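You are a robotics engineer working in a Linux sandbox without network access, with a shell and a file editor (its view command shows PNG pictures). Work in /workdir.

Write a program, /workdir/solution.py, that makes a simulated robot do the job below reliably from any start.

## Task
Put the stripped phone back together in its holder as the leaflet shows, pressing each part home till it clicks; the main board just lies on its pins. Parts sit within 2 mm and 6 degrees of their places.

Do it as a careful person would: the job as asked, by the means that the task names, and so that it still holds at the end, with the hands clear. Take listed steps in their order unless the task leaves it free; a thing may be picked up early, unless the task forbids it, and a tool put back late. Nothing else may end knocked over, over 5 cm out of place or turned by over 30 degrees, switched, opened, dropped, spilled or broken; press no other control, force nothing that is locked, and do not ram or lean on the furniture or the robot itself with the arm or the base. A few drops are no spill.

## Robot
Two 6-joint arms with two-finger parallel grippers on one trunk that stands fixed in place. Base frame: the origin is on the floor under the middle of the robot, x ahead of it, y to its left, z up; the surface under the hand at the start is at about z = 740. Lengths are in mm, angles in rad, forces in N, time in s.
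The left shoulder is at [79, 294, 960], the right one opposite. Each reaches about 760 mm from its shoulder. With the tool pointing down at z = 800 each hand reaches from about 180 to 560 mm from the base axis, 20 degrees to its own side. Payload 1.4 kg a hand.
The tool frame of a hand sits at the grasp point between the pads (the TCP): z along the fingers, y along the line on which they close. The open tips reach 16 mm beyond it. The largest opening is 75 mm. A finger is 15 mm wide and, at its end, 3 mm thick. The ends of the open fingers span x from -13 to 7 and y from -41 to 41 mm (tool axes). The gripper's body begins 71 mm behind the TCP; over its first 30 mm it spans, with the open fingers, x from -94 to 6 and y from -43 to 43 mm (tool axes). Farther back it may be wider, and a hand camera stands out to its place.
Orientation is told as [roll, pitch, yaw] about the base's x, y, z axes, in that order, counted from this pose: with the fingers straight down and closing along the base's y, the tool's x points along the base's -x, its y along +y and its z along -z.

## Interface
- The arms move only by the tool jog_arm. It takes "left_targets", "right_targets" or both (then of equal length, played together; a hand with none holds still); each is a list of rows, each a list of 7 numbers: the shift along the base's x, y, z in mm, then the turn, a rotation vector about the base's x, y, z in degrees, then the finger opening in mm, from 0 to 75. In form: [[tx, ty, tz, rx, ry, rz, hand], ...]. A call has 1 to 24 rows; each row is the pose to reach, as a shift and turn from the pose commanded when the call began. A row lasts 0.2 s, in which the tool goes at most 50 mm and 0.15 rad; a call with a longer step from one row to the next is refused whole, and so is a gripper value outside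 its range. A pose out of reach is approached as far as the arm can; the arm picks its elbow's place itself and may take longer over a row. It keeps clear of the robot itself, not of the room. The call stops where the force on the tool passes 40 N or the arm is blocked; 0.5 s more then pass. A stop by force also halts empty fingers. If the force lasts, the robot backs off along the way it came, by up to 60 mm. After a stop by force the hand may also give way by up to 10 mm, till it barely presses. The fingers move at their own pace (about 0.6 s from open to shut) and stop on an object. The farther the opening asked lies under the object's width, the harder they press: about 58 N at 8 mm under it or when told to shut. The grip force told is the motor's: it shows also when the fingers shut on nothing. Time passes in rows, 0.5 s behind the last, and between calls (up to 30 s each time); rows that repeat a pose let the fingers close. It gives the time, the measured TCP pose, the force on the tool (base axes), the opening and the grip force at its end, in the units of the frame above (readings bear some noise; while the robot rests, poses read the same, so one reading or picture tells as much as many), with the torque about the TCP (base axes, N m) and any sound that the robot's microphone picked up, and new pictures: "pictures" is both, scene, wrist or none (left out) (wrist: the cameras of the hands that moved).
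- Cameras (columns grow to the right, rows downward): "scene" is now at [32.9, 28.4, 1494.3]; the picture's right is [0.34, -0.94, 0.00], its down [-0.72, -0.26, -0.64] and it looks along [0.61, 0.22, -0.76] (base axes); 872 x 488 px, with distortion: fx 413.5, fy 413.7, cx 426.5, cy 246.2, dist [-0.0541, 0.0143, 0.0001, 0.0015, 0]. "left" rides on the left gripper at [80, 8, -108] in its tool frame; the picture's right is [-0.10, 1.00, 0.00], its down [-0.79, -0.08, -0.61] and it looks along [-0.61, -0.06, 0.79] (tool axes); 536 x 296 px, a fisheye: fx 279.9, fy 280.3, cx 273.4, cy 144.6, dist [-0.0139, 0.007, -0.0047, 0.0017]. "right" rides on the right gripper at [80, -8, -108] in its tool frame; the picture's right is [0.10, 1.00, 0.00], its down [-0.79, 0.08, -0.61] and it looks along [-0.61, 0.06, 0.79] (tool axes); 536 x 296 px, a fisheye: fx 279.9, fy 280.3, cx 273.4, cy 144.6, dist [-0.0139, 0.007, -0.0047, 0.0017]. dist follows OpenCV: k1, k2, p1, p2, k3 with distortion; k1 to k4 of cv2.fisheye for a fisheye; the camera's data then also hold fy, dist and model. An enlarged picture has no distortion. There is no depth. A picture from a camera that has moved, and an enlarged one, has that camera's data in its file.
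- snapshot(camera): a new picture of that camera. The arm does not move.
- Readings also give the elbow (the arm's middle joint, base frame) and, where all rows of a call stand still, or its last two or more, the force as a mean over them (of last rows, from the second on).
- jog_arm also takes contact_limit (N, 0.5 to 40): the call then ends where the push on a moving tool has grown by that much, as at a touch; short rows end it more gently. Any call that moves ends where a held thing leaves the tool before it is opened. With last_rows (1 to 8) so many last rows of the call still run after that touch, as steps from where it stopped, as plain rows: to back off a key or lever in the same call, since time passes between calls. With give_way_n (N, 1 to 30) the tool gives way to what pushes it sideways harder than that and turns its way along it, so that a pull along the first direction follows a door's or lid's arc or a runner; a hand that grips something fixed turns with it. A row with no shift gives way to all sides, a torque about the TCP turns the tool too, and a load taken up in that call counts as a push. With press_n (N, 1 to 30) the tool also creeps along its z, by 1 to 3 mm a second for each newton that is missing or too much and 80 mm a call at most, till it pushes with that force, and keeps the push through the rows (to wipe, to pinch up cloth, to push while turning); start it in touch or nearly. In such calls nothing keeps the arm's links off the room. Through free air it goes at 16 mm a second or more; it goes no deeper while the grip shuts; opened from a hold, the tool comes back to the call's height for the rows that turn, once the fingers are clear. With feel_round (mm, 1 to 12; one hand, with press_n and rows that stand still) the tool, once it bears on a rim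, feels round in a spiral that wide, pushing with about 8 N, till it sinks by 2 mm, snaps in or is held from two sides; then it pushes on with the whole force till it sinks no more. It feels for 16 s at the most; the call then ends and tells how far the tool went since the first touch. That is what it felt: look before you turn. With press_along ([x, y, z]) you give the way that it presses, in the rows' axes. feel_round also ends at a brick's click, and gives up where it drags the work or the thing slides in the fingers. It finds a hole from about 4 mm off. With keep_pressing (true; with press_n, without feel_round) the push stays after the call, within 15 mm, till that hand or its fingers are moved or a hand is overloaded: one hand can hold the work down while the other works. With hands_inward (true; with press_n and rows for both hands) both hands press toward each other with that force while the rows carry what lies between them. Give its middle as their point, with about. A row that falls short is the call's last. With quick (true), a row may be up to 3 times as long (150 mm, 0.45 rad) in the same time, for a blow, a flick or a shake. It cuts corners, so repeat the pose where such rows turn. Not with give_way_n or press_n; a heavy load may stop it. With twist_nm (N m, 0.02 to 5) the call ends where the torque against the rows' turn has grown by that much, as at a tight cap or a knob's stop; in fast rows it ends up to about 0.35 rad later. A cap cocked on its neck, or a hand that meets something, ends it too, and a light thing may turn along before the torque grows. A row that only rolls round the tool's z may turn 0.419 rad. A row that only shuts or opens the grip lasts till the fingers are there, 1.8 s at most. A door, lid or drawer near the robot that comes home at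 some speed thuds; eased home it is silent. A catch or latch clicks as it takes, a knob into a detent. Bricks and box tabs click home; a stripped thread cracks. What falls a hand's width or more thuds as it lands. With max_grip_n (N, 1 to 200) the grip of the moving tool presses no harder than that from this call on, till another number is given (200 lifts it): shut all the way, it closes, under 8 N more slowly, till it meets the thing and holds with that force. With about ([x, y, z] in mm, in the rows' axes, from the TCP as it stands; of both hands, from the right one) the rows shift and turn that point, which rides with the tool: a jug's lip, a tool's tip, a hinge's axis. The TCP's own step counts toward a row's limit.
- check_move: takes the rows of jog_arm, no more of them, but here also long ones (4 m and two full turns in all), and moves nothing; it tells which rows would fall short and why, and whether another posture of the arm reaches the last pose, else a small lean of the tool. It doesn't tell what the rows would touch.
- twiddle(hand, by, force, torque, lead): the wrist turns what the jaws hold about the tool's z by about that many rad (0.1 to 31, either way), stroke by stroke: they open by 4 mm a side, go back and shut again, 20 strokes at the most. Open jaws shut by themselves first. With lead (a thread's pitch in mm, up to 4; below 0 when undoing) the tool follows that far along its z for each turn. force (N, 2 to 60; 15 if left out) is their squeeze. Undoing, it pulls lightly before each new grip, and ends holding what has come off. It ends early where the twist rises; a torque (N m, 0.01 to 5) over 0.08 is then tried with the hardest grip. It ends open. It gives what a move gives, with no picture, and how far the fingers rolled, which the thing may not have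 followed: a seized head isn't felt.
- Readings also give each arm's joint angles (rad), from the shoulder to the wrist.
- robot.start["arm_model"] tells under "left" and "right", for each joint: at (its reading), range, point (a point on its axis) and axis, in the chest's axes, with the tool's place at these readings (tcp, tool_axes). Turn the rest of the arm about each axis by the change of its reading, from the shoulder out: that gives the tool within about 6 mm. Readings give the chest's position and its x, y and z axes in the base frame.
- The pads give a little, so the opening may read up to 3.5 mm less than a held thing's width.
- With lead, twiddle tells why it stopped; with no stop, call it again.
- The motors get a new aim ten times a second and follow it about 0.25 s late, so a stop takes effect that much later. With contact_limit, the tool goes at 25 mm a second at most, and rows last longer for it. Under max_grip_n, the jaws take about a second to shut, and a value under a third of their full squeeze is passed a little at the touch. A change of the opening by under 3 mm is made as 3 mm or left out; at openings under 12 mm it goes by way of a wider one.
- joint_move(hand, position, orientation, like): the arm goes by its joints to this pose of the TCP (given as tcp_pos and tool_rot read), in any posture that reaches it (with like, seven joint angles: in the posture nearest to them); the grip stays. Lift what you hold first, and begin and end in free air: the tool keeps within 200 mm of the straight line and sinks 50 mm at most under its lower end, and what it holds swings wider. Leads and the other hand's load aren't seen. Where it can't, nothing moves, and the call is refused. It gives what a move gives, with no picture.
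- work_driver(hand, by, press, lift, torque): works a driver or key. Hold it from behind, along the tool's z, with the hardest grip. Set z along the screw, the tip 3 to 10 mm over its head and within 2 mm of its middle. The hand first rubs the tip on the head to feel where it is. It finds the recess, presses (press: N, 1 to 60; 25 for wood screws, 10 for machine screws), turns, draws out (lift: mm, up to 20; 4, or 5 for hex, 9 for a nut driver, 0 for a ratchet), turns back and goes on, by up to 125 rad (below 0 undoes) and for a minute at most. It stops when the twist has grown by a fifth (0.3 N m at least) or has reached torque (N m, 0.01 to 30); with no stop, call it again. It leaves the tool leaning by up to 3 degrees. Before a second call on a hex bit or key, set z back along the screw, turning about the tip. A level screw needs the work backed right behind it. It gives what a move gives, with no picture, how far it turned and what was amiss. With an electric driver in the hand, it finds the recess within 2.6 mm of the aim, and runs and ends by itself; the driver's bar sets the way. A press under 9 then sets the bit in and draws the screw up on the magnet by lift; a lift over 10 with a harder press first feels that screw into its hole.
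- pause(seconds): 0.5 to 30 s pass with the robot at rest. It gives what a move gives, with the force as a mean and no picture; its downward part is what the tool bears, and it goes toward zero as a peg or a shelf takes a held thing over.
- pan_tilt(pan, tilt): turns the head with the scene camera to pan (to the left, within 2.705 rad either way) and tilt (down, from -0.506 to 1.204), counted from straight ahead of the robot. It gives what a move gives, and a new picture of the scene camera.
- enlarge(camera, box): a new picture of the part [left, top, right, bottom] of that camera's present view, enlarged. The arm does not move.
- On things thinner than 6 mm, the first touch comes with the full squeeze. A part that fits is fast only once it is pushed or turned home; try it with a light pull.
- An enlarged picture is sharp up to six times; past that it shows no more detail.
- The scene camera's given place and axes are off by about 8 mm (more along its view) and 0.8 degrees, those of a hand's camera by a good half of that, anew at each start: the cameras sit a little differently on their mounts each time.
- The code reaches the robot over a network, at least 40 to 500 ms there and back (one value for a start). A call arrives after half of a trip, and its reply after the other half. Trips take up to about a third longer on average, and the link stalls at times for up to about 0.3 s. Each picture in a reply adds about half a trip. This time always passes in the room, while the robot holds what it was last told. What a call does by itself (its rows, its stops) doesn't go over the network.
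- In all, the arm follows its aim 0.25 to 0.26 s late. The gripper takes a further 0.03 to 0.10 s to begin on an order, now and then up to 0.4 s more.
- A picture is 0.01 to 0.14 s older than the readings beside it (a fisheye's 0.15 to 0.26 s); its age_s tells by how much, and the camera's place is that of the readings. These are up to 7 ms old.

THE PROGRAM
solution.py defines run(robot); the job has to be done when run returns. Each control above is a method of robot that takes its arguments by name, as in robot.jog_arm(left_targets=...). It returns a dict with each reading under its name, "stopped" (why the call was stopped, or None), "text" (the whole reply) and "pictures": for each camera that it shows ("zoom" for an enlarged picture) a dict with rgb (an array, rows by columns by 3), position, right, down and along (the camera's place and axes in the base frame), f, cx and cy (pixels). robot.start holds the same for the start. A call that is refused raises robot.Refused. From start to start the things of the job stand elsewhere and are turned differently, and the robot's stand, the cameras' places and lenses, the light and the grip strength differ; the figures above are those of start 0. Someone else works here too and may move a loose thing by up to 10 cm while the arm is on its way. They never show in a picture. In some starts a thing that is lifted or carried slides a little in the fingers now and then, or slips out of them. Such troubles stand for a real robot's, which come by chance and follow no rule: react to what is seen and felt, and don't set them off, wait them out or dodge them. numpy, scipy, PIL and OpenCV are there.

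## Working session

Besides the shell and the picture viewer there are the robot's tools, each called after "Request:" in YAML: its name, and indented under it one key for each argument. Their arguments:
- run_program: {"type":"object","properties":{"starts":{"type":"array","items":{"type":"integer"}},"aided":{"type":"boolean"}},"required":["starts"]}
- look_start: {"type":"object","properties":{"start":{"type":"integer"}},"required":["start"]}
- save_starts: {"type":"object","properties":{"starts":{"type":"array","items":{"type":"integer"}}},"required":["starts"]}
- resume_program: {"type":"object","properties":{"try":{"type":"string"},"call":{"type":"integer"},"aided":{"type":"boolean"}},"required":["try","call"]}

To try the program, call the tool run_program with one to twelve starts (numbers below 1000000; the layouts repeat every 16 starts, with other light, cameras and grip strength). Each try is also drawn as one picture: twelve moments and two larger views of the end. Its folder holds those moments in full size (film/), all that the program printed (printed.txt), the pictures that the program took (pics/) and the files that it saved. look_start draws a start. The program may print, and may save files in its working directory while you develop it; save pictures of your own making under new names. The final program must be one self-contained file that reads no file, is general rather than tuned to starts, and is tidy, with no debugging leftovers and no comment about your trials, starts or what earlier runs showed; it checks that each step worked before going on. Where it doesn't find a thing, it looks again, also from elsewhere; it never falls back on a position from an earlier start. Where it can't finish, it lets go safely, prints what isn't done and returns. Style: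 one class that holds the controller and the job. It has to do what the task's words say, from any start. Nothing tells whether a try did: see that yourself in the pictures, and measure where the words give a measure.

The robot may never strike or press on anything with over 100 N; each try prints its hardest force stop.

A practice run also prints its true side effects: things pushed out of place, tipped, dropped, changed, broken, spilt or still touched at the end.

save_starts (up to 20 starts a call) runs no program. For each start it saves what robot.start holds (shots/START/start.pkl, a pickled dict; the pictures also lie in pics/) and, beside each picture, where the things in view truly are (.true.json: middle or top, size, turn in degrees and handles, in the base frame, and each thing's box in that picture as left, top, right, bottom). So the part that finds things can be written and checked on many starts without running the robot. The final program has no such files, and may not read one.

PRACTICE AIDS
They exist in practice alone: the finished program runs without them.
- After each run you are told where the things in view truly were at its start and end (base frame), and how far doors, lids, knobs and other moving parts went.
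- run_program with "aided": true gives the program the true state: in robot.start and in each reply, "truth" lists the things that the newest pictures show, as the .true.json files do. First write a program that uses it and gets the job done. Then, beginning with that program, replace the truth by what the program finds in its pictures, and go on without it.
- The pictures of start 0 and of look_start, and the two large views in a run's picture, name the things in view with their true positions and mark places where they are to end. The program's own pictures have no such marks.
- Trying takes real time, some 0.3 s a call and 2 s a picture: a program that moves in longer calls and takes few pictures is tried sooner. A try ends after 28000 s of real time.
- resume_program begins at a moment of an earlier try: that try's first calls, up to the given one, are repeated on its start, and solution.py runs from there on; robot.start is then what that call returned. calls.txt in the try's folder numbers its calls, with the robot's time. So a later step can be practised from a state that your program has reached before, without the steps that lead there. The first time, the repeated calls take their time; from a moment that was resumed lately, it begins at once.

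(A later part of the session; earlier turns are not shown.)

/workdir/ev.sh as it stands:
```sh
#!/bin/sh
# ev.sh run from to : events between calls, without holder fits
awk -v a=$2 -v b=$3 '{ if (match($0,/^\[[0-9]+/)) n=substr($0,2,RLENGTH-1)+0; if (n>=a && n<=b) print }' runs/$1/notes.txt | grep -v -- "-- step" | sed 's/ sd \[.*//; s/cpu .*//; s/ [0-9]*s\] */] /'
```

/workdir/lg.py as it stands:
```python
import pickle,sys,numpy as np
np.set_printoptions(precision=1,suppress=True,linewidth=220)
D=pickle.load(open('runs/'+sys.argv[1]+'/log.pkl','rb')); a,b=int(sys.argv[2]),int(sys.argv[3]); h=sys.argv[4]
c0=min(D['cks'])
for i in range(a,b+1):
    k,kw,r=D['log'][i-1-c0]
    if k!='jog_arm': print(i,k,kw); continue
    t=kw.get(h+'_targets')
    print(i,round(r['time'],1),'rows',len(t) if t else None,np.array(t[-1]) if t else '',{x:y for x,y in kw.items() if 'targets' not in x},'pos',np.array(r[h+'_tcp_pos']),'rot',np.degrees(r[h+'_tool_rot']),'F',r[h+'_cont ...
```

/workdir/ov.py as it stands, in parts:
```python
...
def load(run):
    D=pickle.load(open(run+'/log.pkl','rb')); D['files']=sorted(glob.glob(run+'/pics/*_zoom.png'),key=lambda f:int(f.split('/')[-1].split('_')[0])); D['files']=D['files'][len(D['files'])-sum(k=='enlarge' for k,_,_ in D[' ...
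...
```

```bash
cd /workdir && ./ev.sh 026_start50 345 720 | grep -v "fit#.* H " | cut -c1-150 | head -120; python3 lg.py 026_start50 645 675 right
```

```text
[345] PLAN charging port right 90 10 0.25 from [108.5 10.1 -22.5 -0.0 0.0 -67.5] to [0.0 -52.0 0.0 0.0 0.0 0.0] 
[348] fit#63 charging port 0.93 179 [1.1 0.5 -0.7 -0.1 0.0 -2.2]
[348] lined 0 [0.6 4.0 12.8 0.8 -0.9 2.3]
[351] lined 3 [1.5 0.7 -0.1 0.7 -1.4 0.4]
[353] gripped [(14.5, 7.5), (14.2, 18.3)] [1.0 -1.5 -2.2 0.3 -1.5 0.5]
[356] fit#65 charging port 0.95 81 [-0.4 0.1 0.2 0.4 0.1 0.1]
[356] seen [-1.5 -1.9 8.9 1.9 -0.4 -0.2] (true [474.0, -26.0, 786.0] -91.00 2 [783.0, 789.0])
[380] lined 24 [-2.0 -1.1 2.7 7.1 0.1 2.4]
With the charging port: the hand does not line up.
[383] fit#67 charging port 0.97 79 [-0.8 0.1 0.1 0.2 1.8 0.1]
[383] seen [0.1 -7.3 3.1 0.7 0.4 0.6] (true [471.0, -25.0, 783.0] -90.00 1 [780.0, 787.0])
[407] lined 24 [-0.4 -3.0 7.3 5.8 4.5 0.7]
With the charging port: the hand does not line up.
[428] lined 20 [1.5 -1.2 1.3 11.6 -7.5 3.4]
[429] down [1.8 -1.0 0.3 12.2 -8.4 3.5] [-1.0, -0.3, 7.0]
[432] PLAN charging port right 90 6 0.22 from [82.2 -0.3 -30.5 0.0 0.0 3.1] to [0.0 -52.0 0.0 0.0 0.0 0.0] 
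[435] fit#68 charging port 0.10 104 [2.7 2.2 6.8 -3.0 -12.1 3.0]
[435] fit#69 charging port 0.98 118 [-4.6 -0.3 -7.4 -0.8 1.4 1.8]
[435] fit#70 charging port 0.35 115 [2.9 0.8 -5.1 5.9 1.2 2.0]
[435] fit#71 charging port 0.22 122 [1.2 -1.5 -1.6 12.0 -3.7 3.4]
[435] fit#72 charging port 0.99 118 [-0.5 -0.0 -0.7 -0.2 0.4 -0.0]
[459] lined 24 [-0.4 2.1 9.9 -10.2 -13.2 3.8]
With the charging port: the hand does not line up.
[459] PLAN charging port right 90 6 9.29 from [84.4 -6.8 -38.6 -1.1 1.8 4.9] to [0.0 -52.0 0.0 0.0 0.0 0.0] 
[462] fit#73 charging port 0.93 173 [-2.0 3.1 2.2 -8.8 -0.5 0.2]
[476] lined 14 [-1.6 3.5 4.5 -0.6 -14.8 1.0]
With the charging port: the hand does not line up.
[476] PLAN charging port right 0 18 9.94 from [82.6 -4.4 -37.4 -9.8 0.9 5.2] to [0.0 -52.0 0.0 0.0 0.0 0.0] 
[479] fit#74 charging port 0.97 179 [-0.4 -0.0 3.7 9.0 -1.0 0.9]
[487] lined 8 [0.1 -3.4 0.1 -6.6 -0.4 0.3]
[495] lined 8 [-0.2 0.0 5.0 -5.7 -0.0 -0.7]
[499] lined 4 [-0.5 -1.0 0.3 -5.3 -0.2 -0.4]
[501] gripped [(15.4, 6.3), (15.1, 18.1)] [-0.5 -1.2 0.3 -5.4 -0.4 -0.4]
[504] fit#76 charging port 0.73 121 [-0.1 1.3 1.8 2.6 -0.7 0.4]
[504] seen [-3.5 -1.3 7.8 7.9 -0.2 1.1] (true [475.0, -22.0, 789.0] -89.00 6 [785.0, 793.0])
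[508] lined 4 [-1.4 1.4 5.3 5.0 4.6 -0.5]
[509] fit#78 charging port 0.69 120 [-0.2 1.2 1.6 1.5 -0.3 0.6]
[509] seen [-0.8 1.4 7.8 3.9 5.1 -0.4] (true [478.0, -25.0, 789.0] -91.00 5 [786.0, 793.0])
[509] lined 0 [-0.8 1.4 5.3 3.9 5.1 -0.4]
[510] down [-0.4 -1.1 1.6 2.9 4.6 0.1] [-6.5, -3.7, 7.9]
[512] fit#80 charging port WIDE 0.71 115 [-0.1 0.2 2.8 2.3 -0.0 0.3]
[512] seen [0.3 -1.3 3.8 3.7 4.8 -0.1] (true [476.0, -26.0, 784.0] -90.00 4 [781.0, 788.0])
[518] fit#82 charging port 0.85 127 [-0.3 -0.4 0.4 -3.4 -0.1 0.9]
[518] INSPECTED [0.2 -1.8 1.5 -3.3 -0.1 1.1] (1.93 1.95) (true [477.0, -25.0, 782.0] -88.00 9 [778.0, 786.0])
[518] PLAN charging port right 0 14 0.34 from [0.2 -53.8 1.5 -3.3 -0.1 1.1] to [0.0 -52.0 0.0 0.0 0.0 0.0] 
[521] fit#83 charging port 0.87 176 [-0.6 -1.3 0.7 -6.1 0.4 0.7]
[527] lined 6 [-0.8 -0.2 11.9 3.9 2.8 0.2]
[531] lined 4 [-0.5 0.3 0.2 3.4 2.3 0.7]
[533] gripped [(15.4, 8.2), (15.1, 19.3)] [-0.0 -0.5 0.0 3.3 2.2 0.7]
[536] fit#85 charging port 0.73 114 [0.2 -0.7 0.0 -1.7 -4.0 -0.3]
[536] seen [0.8 0.1 13.9 -4.8 -3.3 -0.1] (true [479.0, -26.0, 794.0] -91.00 6 [790.0, 798.0])
[541] lined 5 [0.2 1.1 3.7 -3.9 -4.8 -1.4]
[542] fit#87 charging port 0.74 107 [0.2 -0.7 -0.0 -1.3 -3.8 -0.3]
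[542] seen [-1.1 0.5 6.2 -3.4 -4.5 -1.1] (true [479.0, -24.0, 786.0] -92.00 7 [782.0, 791.0])
[561] lined 19 [-0.2 0.7 3.9 -4.7 -5.0 -0.7]
[562] down [1.4 0.4 0.5 -5.2 -5.3 -0.6] [-7.9, -4.7, 5.4]
[564] fit#89 charging port 0.69 105 [0.2 -0.4 -0.0 -0.9 -2.9 -0.1]
[564] seen [0.3 0.4 1.4 -4.6 -4.3 -0.4] (true [479.0, -25.0, 782.0] -91.00 7 [777.0, 786.0])
[569] fit#91 charging port 0.90 137 [-0.4 -0.2 0.2 1.1 0.2 1.6]
[569] INSPECTED [-0.0 0.1 1.5 1.1 0.2 1.4] (0.25 1.67) (true [479.0, -25.0, 781.0] -89.00 0 [778.0, 784.0])
[576] lined 6 [0.1 1.8 5.7 1.3 -1.2 -6.3]
[577] down [0.7 -0.2 -0.4 0.5 -1.4 -5.9] [-5.2, -2.4, 5.4]
[578] HEARD snap
[578] force [-0.97, -1.09, 16.68] [-1, 100, 43, -2, 8, 9]
[580] PLAN motor left 75 -14 -0.29 from [-104.4 -55.8 -22.5 0.0 -0.0 -0.0] to [-17.5 -52.0 0.0 0.0 0.0 0.0] 
[584] fit#92 motor 0.98 100 [0.7 -1.4 -0.2 -0.1 0.2 0.0]
[586] lined 2 [3.7 -1.0 11.8 0.2 -1.7 -0.4]
[590] lined 4 [-0.8 1.6 -0.1 -0.5 -1.6 1.1]
[592] gripped [(11.3, 6.0), (10.7, 21.3)] [-1.0 1.9 -0.2 -0.5 -1.5 1.0]
[595] fit#94 motor 0.97 65 [-0.7 0.0 0.2 -0.6 0.3 -0.0]
[595] seen [0.2 -1.7 11.6 0.1 0.3 -0.2] (true [477.0, -8.0, 791.0] -92.00 0 [788.0, 794.0])
[600] lined 5 [1.7 1.4 4.0 0.3 -0.6 2.1]
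[601] fit#96 motor 0.88 64 [-0.7 0.0 0.2 -0.5 0.3 0.0]
[601] seen [2.4 1.1 6.6 0.5 -0.7 2.0] (true [480.0, -10.0, 786.0] -89.00 1 [783.0, 789.0])
[619] lined 18 [-0.0 -0.1 2.1 -0.1 -0.9 6.7]
[620] down [1.4 -1.5 0.7 -0.8 -2.1 6.4] [-7.5, 3.7, 6.2]
[622] fit#98 motor 0.98 65 [-0.6 -0.0 0.1 -0.5 1.0 0.0]
[622] seen [0.7 -0.4 2.1 -0.7 -1.5 6.5] (true [479.0, -8.0, 781.0] -85.00 2 [778.0, 785.0])
[626] fit#100 motor 0.96 79 [-0.2 0.2 0.3 0.5 0.2 -0.0]
[626] INSPECTED [0.5 -0.2 1.5 0.5 0.2 6.5] (0.53 1.57) (true [479.0, -8.0, 781.0] -85.00 0 [778.0, 784.0])
[636] lined 6 [0.8 1.3 7.7 -0.4 -2.4 7.1]
[637] down [-1.2 -4.4 -1.1 -2.1 -2.3 6.6] [-9.8, 7.1, 7.0]
[638] force [-7.41, 5.04, 18.35] [4, 123, 35, -13, 77, 16]
[639] force [-3.72, 2.64, 22.09] [3, 149, 43, -12, 97, 18]
[640] HEARD snap
[640] force [-3.76, 2.95, 25.09] [3, 167, 45, -10, 113, 19]
[642] PLAN loudspeaker right 90 2 0.10 from [105.4 -49.6 -22.5 0.0 0.0 22.5] to [17.5 -51.0 0.0 0.0 0.0 0.0] 
[646] fit#102 loudspeaker 0.97 230 [-1.1 2.8 0.2 0.2 0.1 2.9]
[670] lined 24 [-7.6 0.1 -6.1 -9.3 -9.8 3.2]
With the loudspeaker: the hand does not line up.
[670] PLAN loudspeaker right 90 2 0.11 from [104.0 -48.4 -22.5 0.1 0.1 25.2] to [17.5 -51.0 0.0 0.0 0.0 0.0] 
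[673] fit#103 loudspeaker 0.94 241 [0.9 -1.1 -0.2 0.0 -0.1 -0.0]
[696] lined 23 [-5.8 2.3 -6.4 -11.5 -7.8 4.4]
With the loudspeaker: the hand does not line up.
[696] PLAN loudspeaker right 90 2 0.10 from [104.9 -48.8 -22.5 0.1 0.0 25.2] to [17.5 -51.0 0.0 0.0 0.0 0.0] 
[699] fit#104 loudspeaker 0.96 229 [-0.9 1.1 0.2 0.1 -0.0 0.1]
645 822.9 rows 1 [ 0.1 -1.5 -2.4 -0.5 -1.6 -0.2 43. ] {} pos [ 482.4 -133.1  781.6] rot [ -2.4  -1.9 112.2] F [3.1, 0.6, 0.8] open 42.9 0.1   real 0.7
646 enlarge {'camera': 'right', 'box': [242, 74, 332, 164]}
647 824.5 rows 4 [-1.1  2.2 -3.6  0.5  0.   3.5 43. ] {} pos [ 480.4 -133.3  774.7] rot [ -2.4  -1.7 115.1] F [4.5, 1.2, -1.0] open 42.9 0.0   real 1.1
648 825.5 rows 2 [-4.3 -3.8 -8.8 -0.9  0.  -0.6 43. ] {'quick': True} pos [ 487.5 -132.7  780.9] rot [ -5.1  -1.4 115.2] F [-0.5, 0.9, 1.4] open 42.9 0.1   real 0.8
649 826.5 rows 2 [ 7.1  0.6  6.2  0.8 -2.6 -0.  43. ] {'quick': True} pos [ 489.  -130.7  787.7] rot [ -6.1  -1.6 115.7] F [1.6, 0.8, 1.8] open 42.9 0.0   real 1.0
650 827.5 rows 2 [ 1.5  2.   6.8  0.6 -0.8  0.5 43. ] {'quick': True} pos [ 485.8 -131.2  784. ] rot [ -5.8  -1.8 115.8] F [3.2, 2.1, 0.9] open 42.9 0.0   real 1.1
651 828.2 rows 1 [-3.2 -0.5 -3.7  0.   0.3  0.1 43. ] {} pos [ 483.9 -132.8  780.5] rot [ -5.7  -1.4 115.8] F [3.2, 1.0, 0.5] open 42.9 0.0   real 0.8
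652 829.0 rows 1 [-1.9 -1.6 -3.5 -0.3 -0.1  0.  43. ] {} pos [ 481.2 -134.1  777. ] rot [ -5.5  -1.2 115.8] F [1.9, 0.1, 0.5] open 42.9 0.1   real 1.0
653 830.4 rows 4 [ 1.2  3.5  3.8  0.5  0.4 -0.  43. ] {} pos [ 481.1 -133.7  777.2] rot [ -5.5  -1.3 115.8] F [2.6, 1.4, -0.9] open 42.9 0.0   real 1.2
654 831.3 rows 1 [-4.  -4.4 -7.1 -0.8 -0.3  0.  43. ] {} pos [ 477.4 -135.7  772.4] rot [ -5.2  -1.2 115.8] F [3.9, 1.4, -0.9] open 42.9 0.1   real 0.8
655 832.6 rows 4 [ 3.4  3.9  5.7  1.3  0.2 -0.  43. ] {} pos [ 477.6 -133.7  771.7] rot [ -5.4  -1.8 115.9] F [2.0, -0.1, -1.7] open 42.9 0.2   real 1.4
656 833.4 rows 1 [ -6.9  -3.9 -11.2  -0.8   0.1   0.1  43. ] {} pos [ 470.2 -137.3  764.8] rot [ -4.5  -1.7 115.9] F [3.5, 1.7, -0.5] open 42.9 0.0   real 0.8
657 834.8 rows 4 [ 5.8  3.3  8.6  0.8 -0.  -0.1 43. ] {} pos [ 479.7 -132.4  772.3] rot [ -6.   -1.8 116. ] F [-1.2, -1.3, -0.9] open 42.9 0.1   real 1.5
658 835.7 rows 1 [-3.7 -2.  -8.  -0.6 -0.5  0.2 43. ] {} pos [ 477.2 -133.4  768.9] rot [ -5.9  -1.7 116. ] F [3.8, 1.7, 0.5] open 42.9 0.1   real 0.9
659 836.5 rows 1 [-2.5 -1.  -3.4 -0.1  0.1  0.  43. ] {} pos [ 473.3 -135.5  763.6] rot [ -5.6  -1.6 116. ] F [3.8, 1.4, 0.6] open 42.9 0.0   real 0.8
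660 837.3 rows 1 [-3.9 -2.1 -5.3 -0.2  0.2  0.1 43. ] {} pos [ 473.6 -135.2  762.9] rot [ -5.9  -1.  116.2] F [4.0, 0.6, 2.0] open 42.9 0.0   real 1.0
661 838.0 rows 1 [ 0.3  0.3 -0.7 -0.4 -0.5  0.2 43. ] {} pos [ 473.5 -135.1  762.9] rot [ -6.   -0.5 116.3] F [4.2, 2.0, 4.1] open 42.9 0.0   real 1.5
662 838.8 rows 1 [-0.1  0.1 -0.  -0.4 -0.3  0.1 43. ] {} pos [ 473.4 -134.9  763. ] rot [ -6.1   0.2 116.5] F [5.4, 2.5, 4.5] open 42.9 0.1   real 1.6
663 839.6 rows 1 [-0.1  0.2  0.1 -0.6 -0.4  0.2 43. ] {} pos [ 473.3 -134.7  763. ] rot [ -6.2   0.8 116.7] F [5.4, 2.6, 4.0] open 42.9 0.1   real 1.3
664 840.4 rows 1 [-0.1  0.2 -0.  -0.4 -0.4  0.2 43. ] {} pos [ 473.3 -134.7  763.1] rot [ -6.3   1.6 116.9] F [4.4, 1.9, 2.5] open 42.9 0.1   real 1.2
665 841.3 rows 1 [ 0.  -0.   0.1 -0.7 -0.4  0.2 43. ] {} pos [ 473.2 -134.6  763.1] rot [ -6.7   2.3 117.2] F [5.0, 2.4, 4.0] open 42.9 0.1   real 1.7
666 842.1 rows 1 [-0.1  0.1 -0.  -0.4 -0.7  0.3 43. ] {} pos [ 473.2 -134.8  763.2] rot [ -7.    3.  117.3] F [4.8, 3.1, 5.1] open 42.9 0.0   real 1.3
667 842.9 rows 1 [ 0.  -0.2  0.1 -0.5 -0.6  0.1 43. ] {} pos [ 472.9 -134.6  763.4] rot [ -7.5   3.7 117.5] F [4.5, 3.7, 3.4] open 42.9 0.0   real 1.3
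668 843.6 rows 1 [-0.3  0.2  0.2 -0.4 -0.8  0.3 43. ] {} pos [ 472.8 -134.7  763.5] rot [ -8.    4.5 117.7] F [4.1, 3.3, 4.2] open 42.9 0.1   real 1.2
669 844.4 rows 1 [-0.1 -0.1  0.1 -0.5 -0.8  0.2 43. ] {} pos [ 472.4 -134.1  763.7] rot [ -8.4   5.4 117.9] F [4.4, 2.8, 3.6] open 42.9 0.0   real 1.2
670 845.2 rows 1 [-0.4  0.6  0.2 -0.5 -0.8  0.3 43. ] {} pos [ 472.3 -134.   763.9] rot [ -8.8   6.4 118.1] F [2.4, 2.2, 4.0] open 42.9 0.0   real 1.4
671 848.4 rows 10 [15.6  5.9 26.6  4.7  9.9 -2.9 43. ] {} pos [ 485.5 -127.9  788.2] rot [ -2.4  -2.4 115.8] F [1.8, 0.7, 0.5] open 42.9 0.1   real 3.2
672 849.3 rows 1 [-2.5  0.3 -2.1 -0.4 -1.   0.6 43. ] {} pos [ 480.5 -129.2  781.3] rot [ -2.   -2.2 116. ] F [4.2, 1.5, 0.5] open 42.9 0.0   real 2.0
673 enlarge {'camera': 'right', 'box': [237, 68, 327, 158]}
674 850.5 rows 2 [-5.  -1.3 -6.9 -0.4  0.3  0.2 43. ] {'quick': True} pos [ 481.9 -126.1  783.8] rot [ -4.   -2.  116.4] F [-5.9, -3.7, 2.6] open 42.9 0.0   real 1.3
675 851.5 rows 2 [ 1.4  3.1  2.5  0.7 -1.9  0.3 43. ] {'quick': True} pos [ 478.9 -126.4  777.3] rot [ -3.9  -1.9 116.8] F [3.9, 2.4, 0.2] open 42.9 0.1   real 1.1
```

```bash
cd /workdir && cat > jl.py <<'E'
# jl.py run a b hand: joint readings and the commanded joints per call
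import pickle,sys,numpy as np, solution as S
np.set_printoptions(precision=3,suppress=True,linewidth=220)
D=pickle.load(open('runs/'+sys.argv[1]+'/log.pkl','rb')); a,b=int(sys.argv[2]),int(sys.argv[3]); h=sys.argv[4]
c0=min(D['cks']); M={m[4]:m for m in D['moves']}
for i in range(a,b+1):
    k,kw,r=D['log'][i-1-c0]
    if k!='jog_arm': continue
    t=kw.get(h+'_targets'); q=np.array(r[h+'_joint angles'])
    print(i,len(t) if t else None,'Q' if kw.get('quick') else ' ',q,r[h+'_contact_force'],*((M[i][1]*1e3).round().astype(int),(M[i][2]*1e3).round().astype(int)) if i in M else '')
    if i in M and 'fr' in sys.argv: print((M[i][3]*1e3).round().astype(int).tolist())
E
python3 jl.py 026_start50 642 680 right fr; python3 - <<'E'
import pickle,numpy as np
D=pickle.load(open('/workdir/runs/026_start50/log.pkl','rb'))
print(D['log'][650][2]['text'])
E
```

```text
642 None   [-0.298  0.042  0.     1.827  1.234  1.587 -0.297] [-1.2, 0.5, -0.4]
643 None   [-0.298  0.044  0.     1.827  1.234  1.587 -0.297] [-1.2, 0.7, 0.5]
644 24   [ 0.461  0.853  0.     1.389  0.853  1.538 -1.496] [-0.7, -0.9, 0.8]
645 1   [ 0.463  0.852  0.     1.414  0.833  1.541 -1.496] [3.1, 0.6, 0.8]
647 4   [ 0.464  0.85   0.     1.447  0.801  1.543 -1.543] [4.5, 1.2, -1.0]
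648 2 Q [ 0.461  0.826  0.     1.471  0.756  1.548 -1.548] [-0.5, 0.9, 1.4] [  0 -19   0  -8  -9  -6] [ -3 -24  24 -45   5  -5]
[[34, 89, 52, 39, 16, 11], [17, 33, 51, 10, 31, 39]]
649 2 Q [ 0.461  0.803  0.     1.484  0.747  1.545 -1.555] [1.6, 0.8, 1.8] [  0  -7   0  12 -24  -6] [  0 -23  13  -9  -3  -7]
[[34, 85, 52, 33, 22, 12], [17, 33, 51, 10, 31, 39]]
650 2 Q [ 0.463  0.805  0.     1.496  0.74   1.541 -1.555] [3.2, 2.1, 0.9] [  0   6   0   9 -17   0] [ 2  2 12 -7 -4  0]
[[34, 79, 52, 33, 28, 11], [17, 33, 51, 16, 31, 39]]
651 1   [ 0.464  0.805  0.     1.513  0.724  1.548 -1.555] [3.2, 1.0, 0.5]
652 1   [ 0.464  0.805  0.     1.531  0.71   1.552 -1.555] [1.9, 0.1, 0.5]
653 4   [ 0.466  0.803  0.     1.531  0.71   1.55  -1.553] [2.6, 1.4, -0.9]
654 1   [ 0.466  0.803  0.     1.553  0.695  1.552 -1.553] [3.9, 1.4, -0.9]
655 4   [ 0.466  0.803  0.     1.553  0.689  1.541 -1.553] [2.0, -0.1, -1.7]
656 1   [ 0.466  0.803  0.     1.587  0.672  1.541 -1.555] [3.5, 1.7, -0.5]
657 4   [ 0.466  0.803  0.     1.552  0.681  1.541 -1.553] [-1.2, -1.3, -0.9]
658 1   [ 0.468  0.803  0.     1.569  0.667  1.543 -1.553] [3.8, 1.7, 0.5]
659 1   [ 0.468  0.803  0.     1.595  0.646  1.545 -1.555] [3.8, 1.4, 0.6]
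660 1   [ 0.471  0.803  0.     1.6    0.635  1.555 -1.555] [4.0, 0.6, 2.0]
661 1   [ 0.476  0.803  0.     1.604  0.63   1.564 -1.553] [4.2, 2.0, 4.1]
662 1   [ 0.48   0.801  0.     1.607  0.625  1.576 -1.553] [5.4, 2.5, 4.5]
663 1   [ 0.485  0.801  0.     1.611  0.621  1.587 -1.553] [5.4, 2.6, 4.0]
664 1   [ 0.49   0.801  0.     1.614  0.616  1.6   -1.553] [4.4, 1.9, 2.5]
665 1   [ 0.496  0.796  0.     1.627  0.602  1.613 -1.553] [5.0, 2.4, 4.0]
666 1   [ 0.501  0.794  0.     1.634  0.593  1.625 -1.553] [4.8, 3.1, 5.1]
667 1   [ 0.506  0.787  0.     1.649  0.576  1.637 -1.553] [4.5, 3.7, 3.4]
668 1   [ 0.511  0.782  0.     1.663  0.559  1.653 -1.553] [4.1, 3.3, 4.2]
669 1   [ 0.518  0.78   0.     1.674  0.545  1.669 -1.553] [4.4, 2.8, 3.6]
670 1   [ 0.525  0.777  0.     1.684  0.531  1.688 -1.553] [2.4, 2.2, 4.0]
671 10   [ 0.466  0.85   0.     1.388  0.862  1.529 -1.553] [1.8, 0.7, 0.5]
672 1   [ 0.469  0.848  0.     1.421  0.836  1.534 -1.553] [4.2, 1.5, 0.5]
674 2 Q [ 0.475  0.824  0.     1.459  0.789  1.536 -1.553] [-5.9, -3.7, 2.6] [-11  -5   0  -9 -10  -1] [  6 -24  38 -47   2   0]
[[34, 79, 52, 33, 33, 11], [17, 36, 51, 22, 31, 39]]
675 2 Q [ 0.478  0.827  0.     1.482  0.764  1.539 -1.559] [3.9, 2.4, 0.2] [-17   0   0   0 -14  -9] [  3   3  23 -25   3  -6]
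[[34, 73, 52, 27, 36, 13], [17, 36, 51, 22, 31, 39]]
676 2 Q [ 0.487  0.826  0.     1.52   0.745  1.539 -1.557] [3.9, 2.2, -0.5] [-19   0 -27  27 -13   0] [  9  -1  38 -19   0   2]
[[34, 73, 52, 27, 36, 15], [17, 36, 51, 22, 31, 39]]
677 4   [ 0.466  0.827  0.     1.503  0.742  1.541 -1.559] [4.5, 1.2, -1.1]
678 1   [ 0.468  0.826  0.     1.538  0.724  1.543 -1.559] [2.8, 1.2, 0.3]
679 4   [ 0.468  0.827  0.     1.52   0.726  1.541 -1.557] [0.4, 0.4, -1.5]
680 1   [ 0.469  0.826  0.     1.548  0.705  1.543 -1.559] [4.5, 0.9, -1.0]
time: 828.2
left_tcp_pos: [296.8, 389.1, 973.4]
left_tool_rot: [0.028, -0.049, 0.004]
left_contact_force: [-0.5, -0.4, 1.1]
left_torque: [-0.01, -0.03, 0.03]
left_opening: 4.6
left_gripper_force: 0.1
left_joint angles: [-0.3, 0.035, 0.0, 1.81, 1.243, 1.583, -0.297]
left_elbow: [88.0, 309.1, 1224.2]
right_tcp_pos: [483.9, -132.8, 780.5]
right_tool_rot: [-0.1, -0.025, 2.021]
right_contact_force: [3.2, 1.0, 0.5]
right_torque: [0.02, 0.08, -0.04]
right_opening: 42.9
right_gripper_force: 0.0
right_joint angles: [0.464, 0.805, 0.0, 1.513, 0.724, 1.548, -1.555]
right_elbow: [248.1, -205.9, 1143.0]
right joints allow a turn about the tool's z of: [3.665, -0.349]
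chest position: [0.0, 0.0, 960.1]
chest axes: [[1.0, 0.0, 0.0], [0.0, 1.0, 0.0], [0.0, 0.0, 1.0]]
head pan, tilt: [0.002, 0.97]
stops so far: 4, the hardest at 40 N
```

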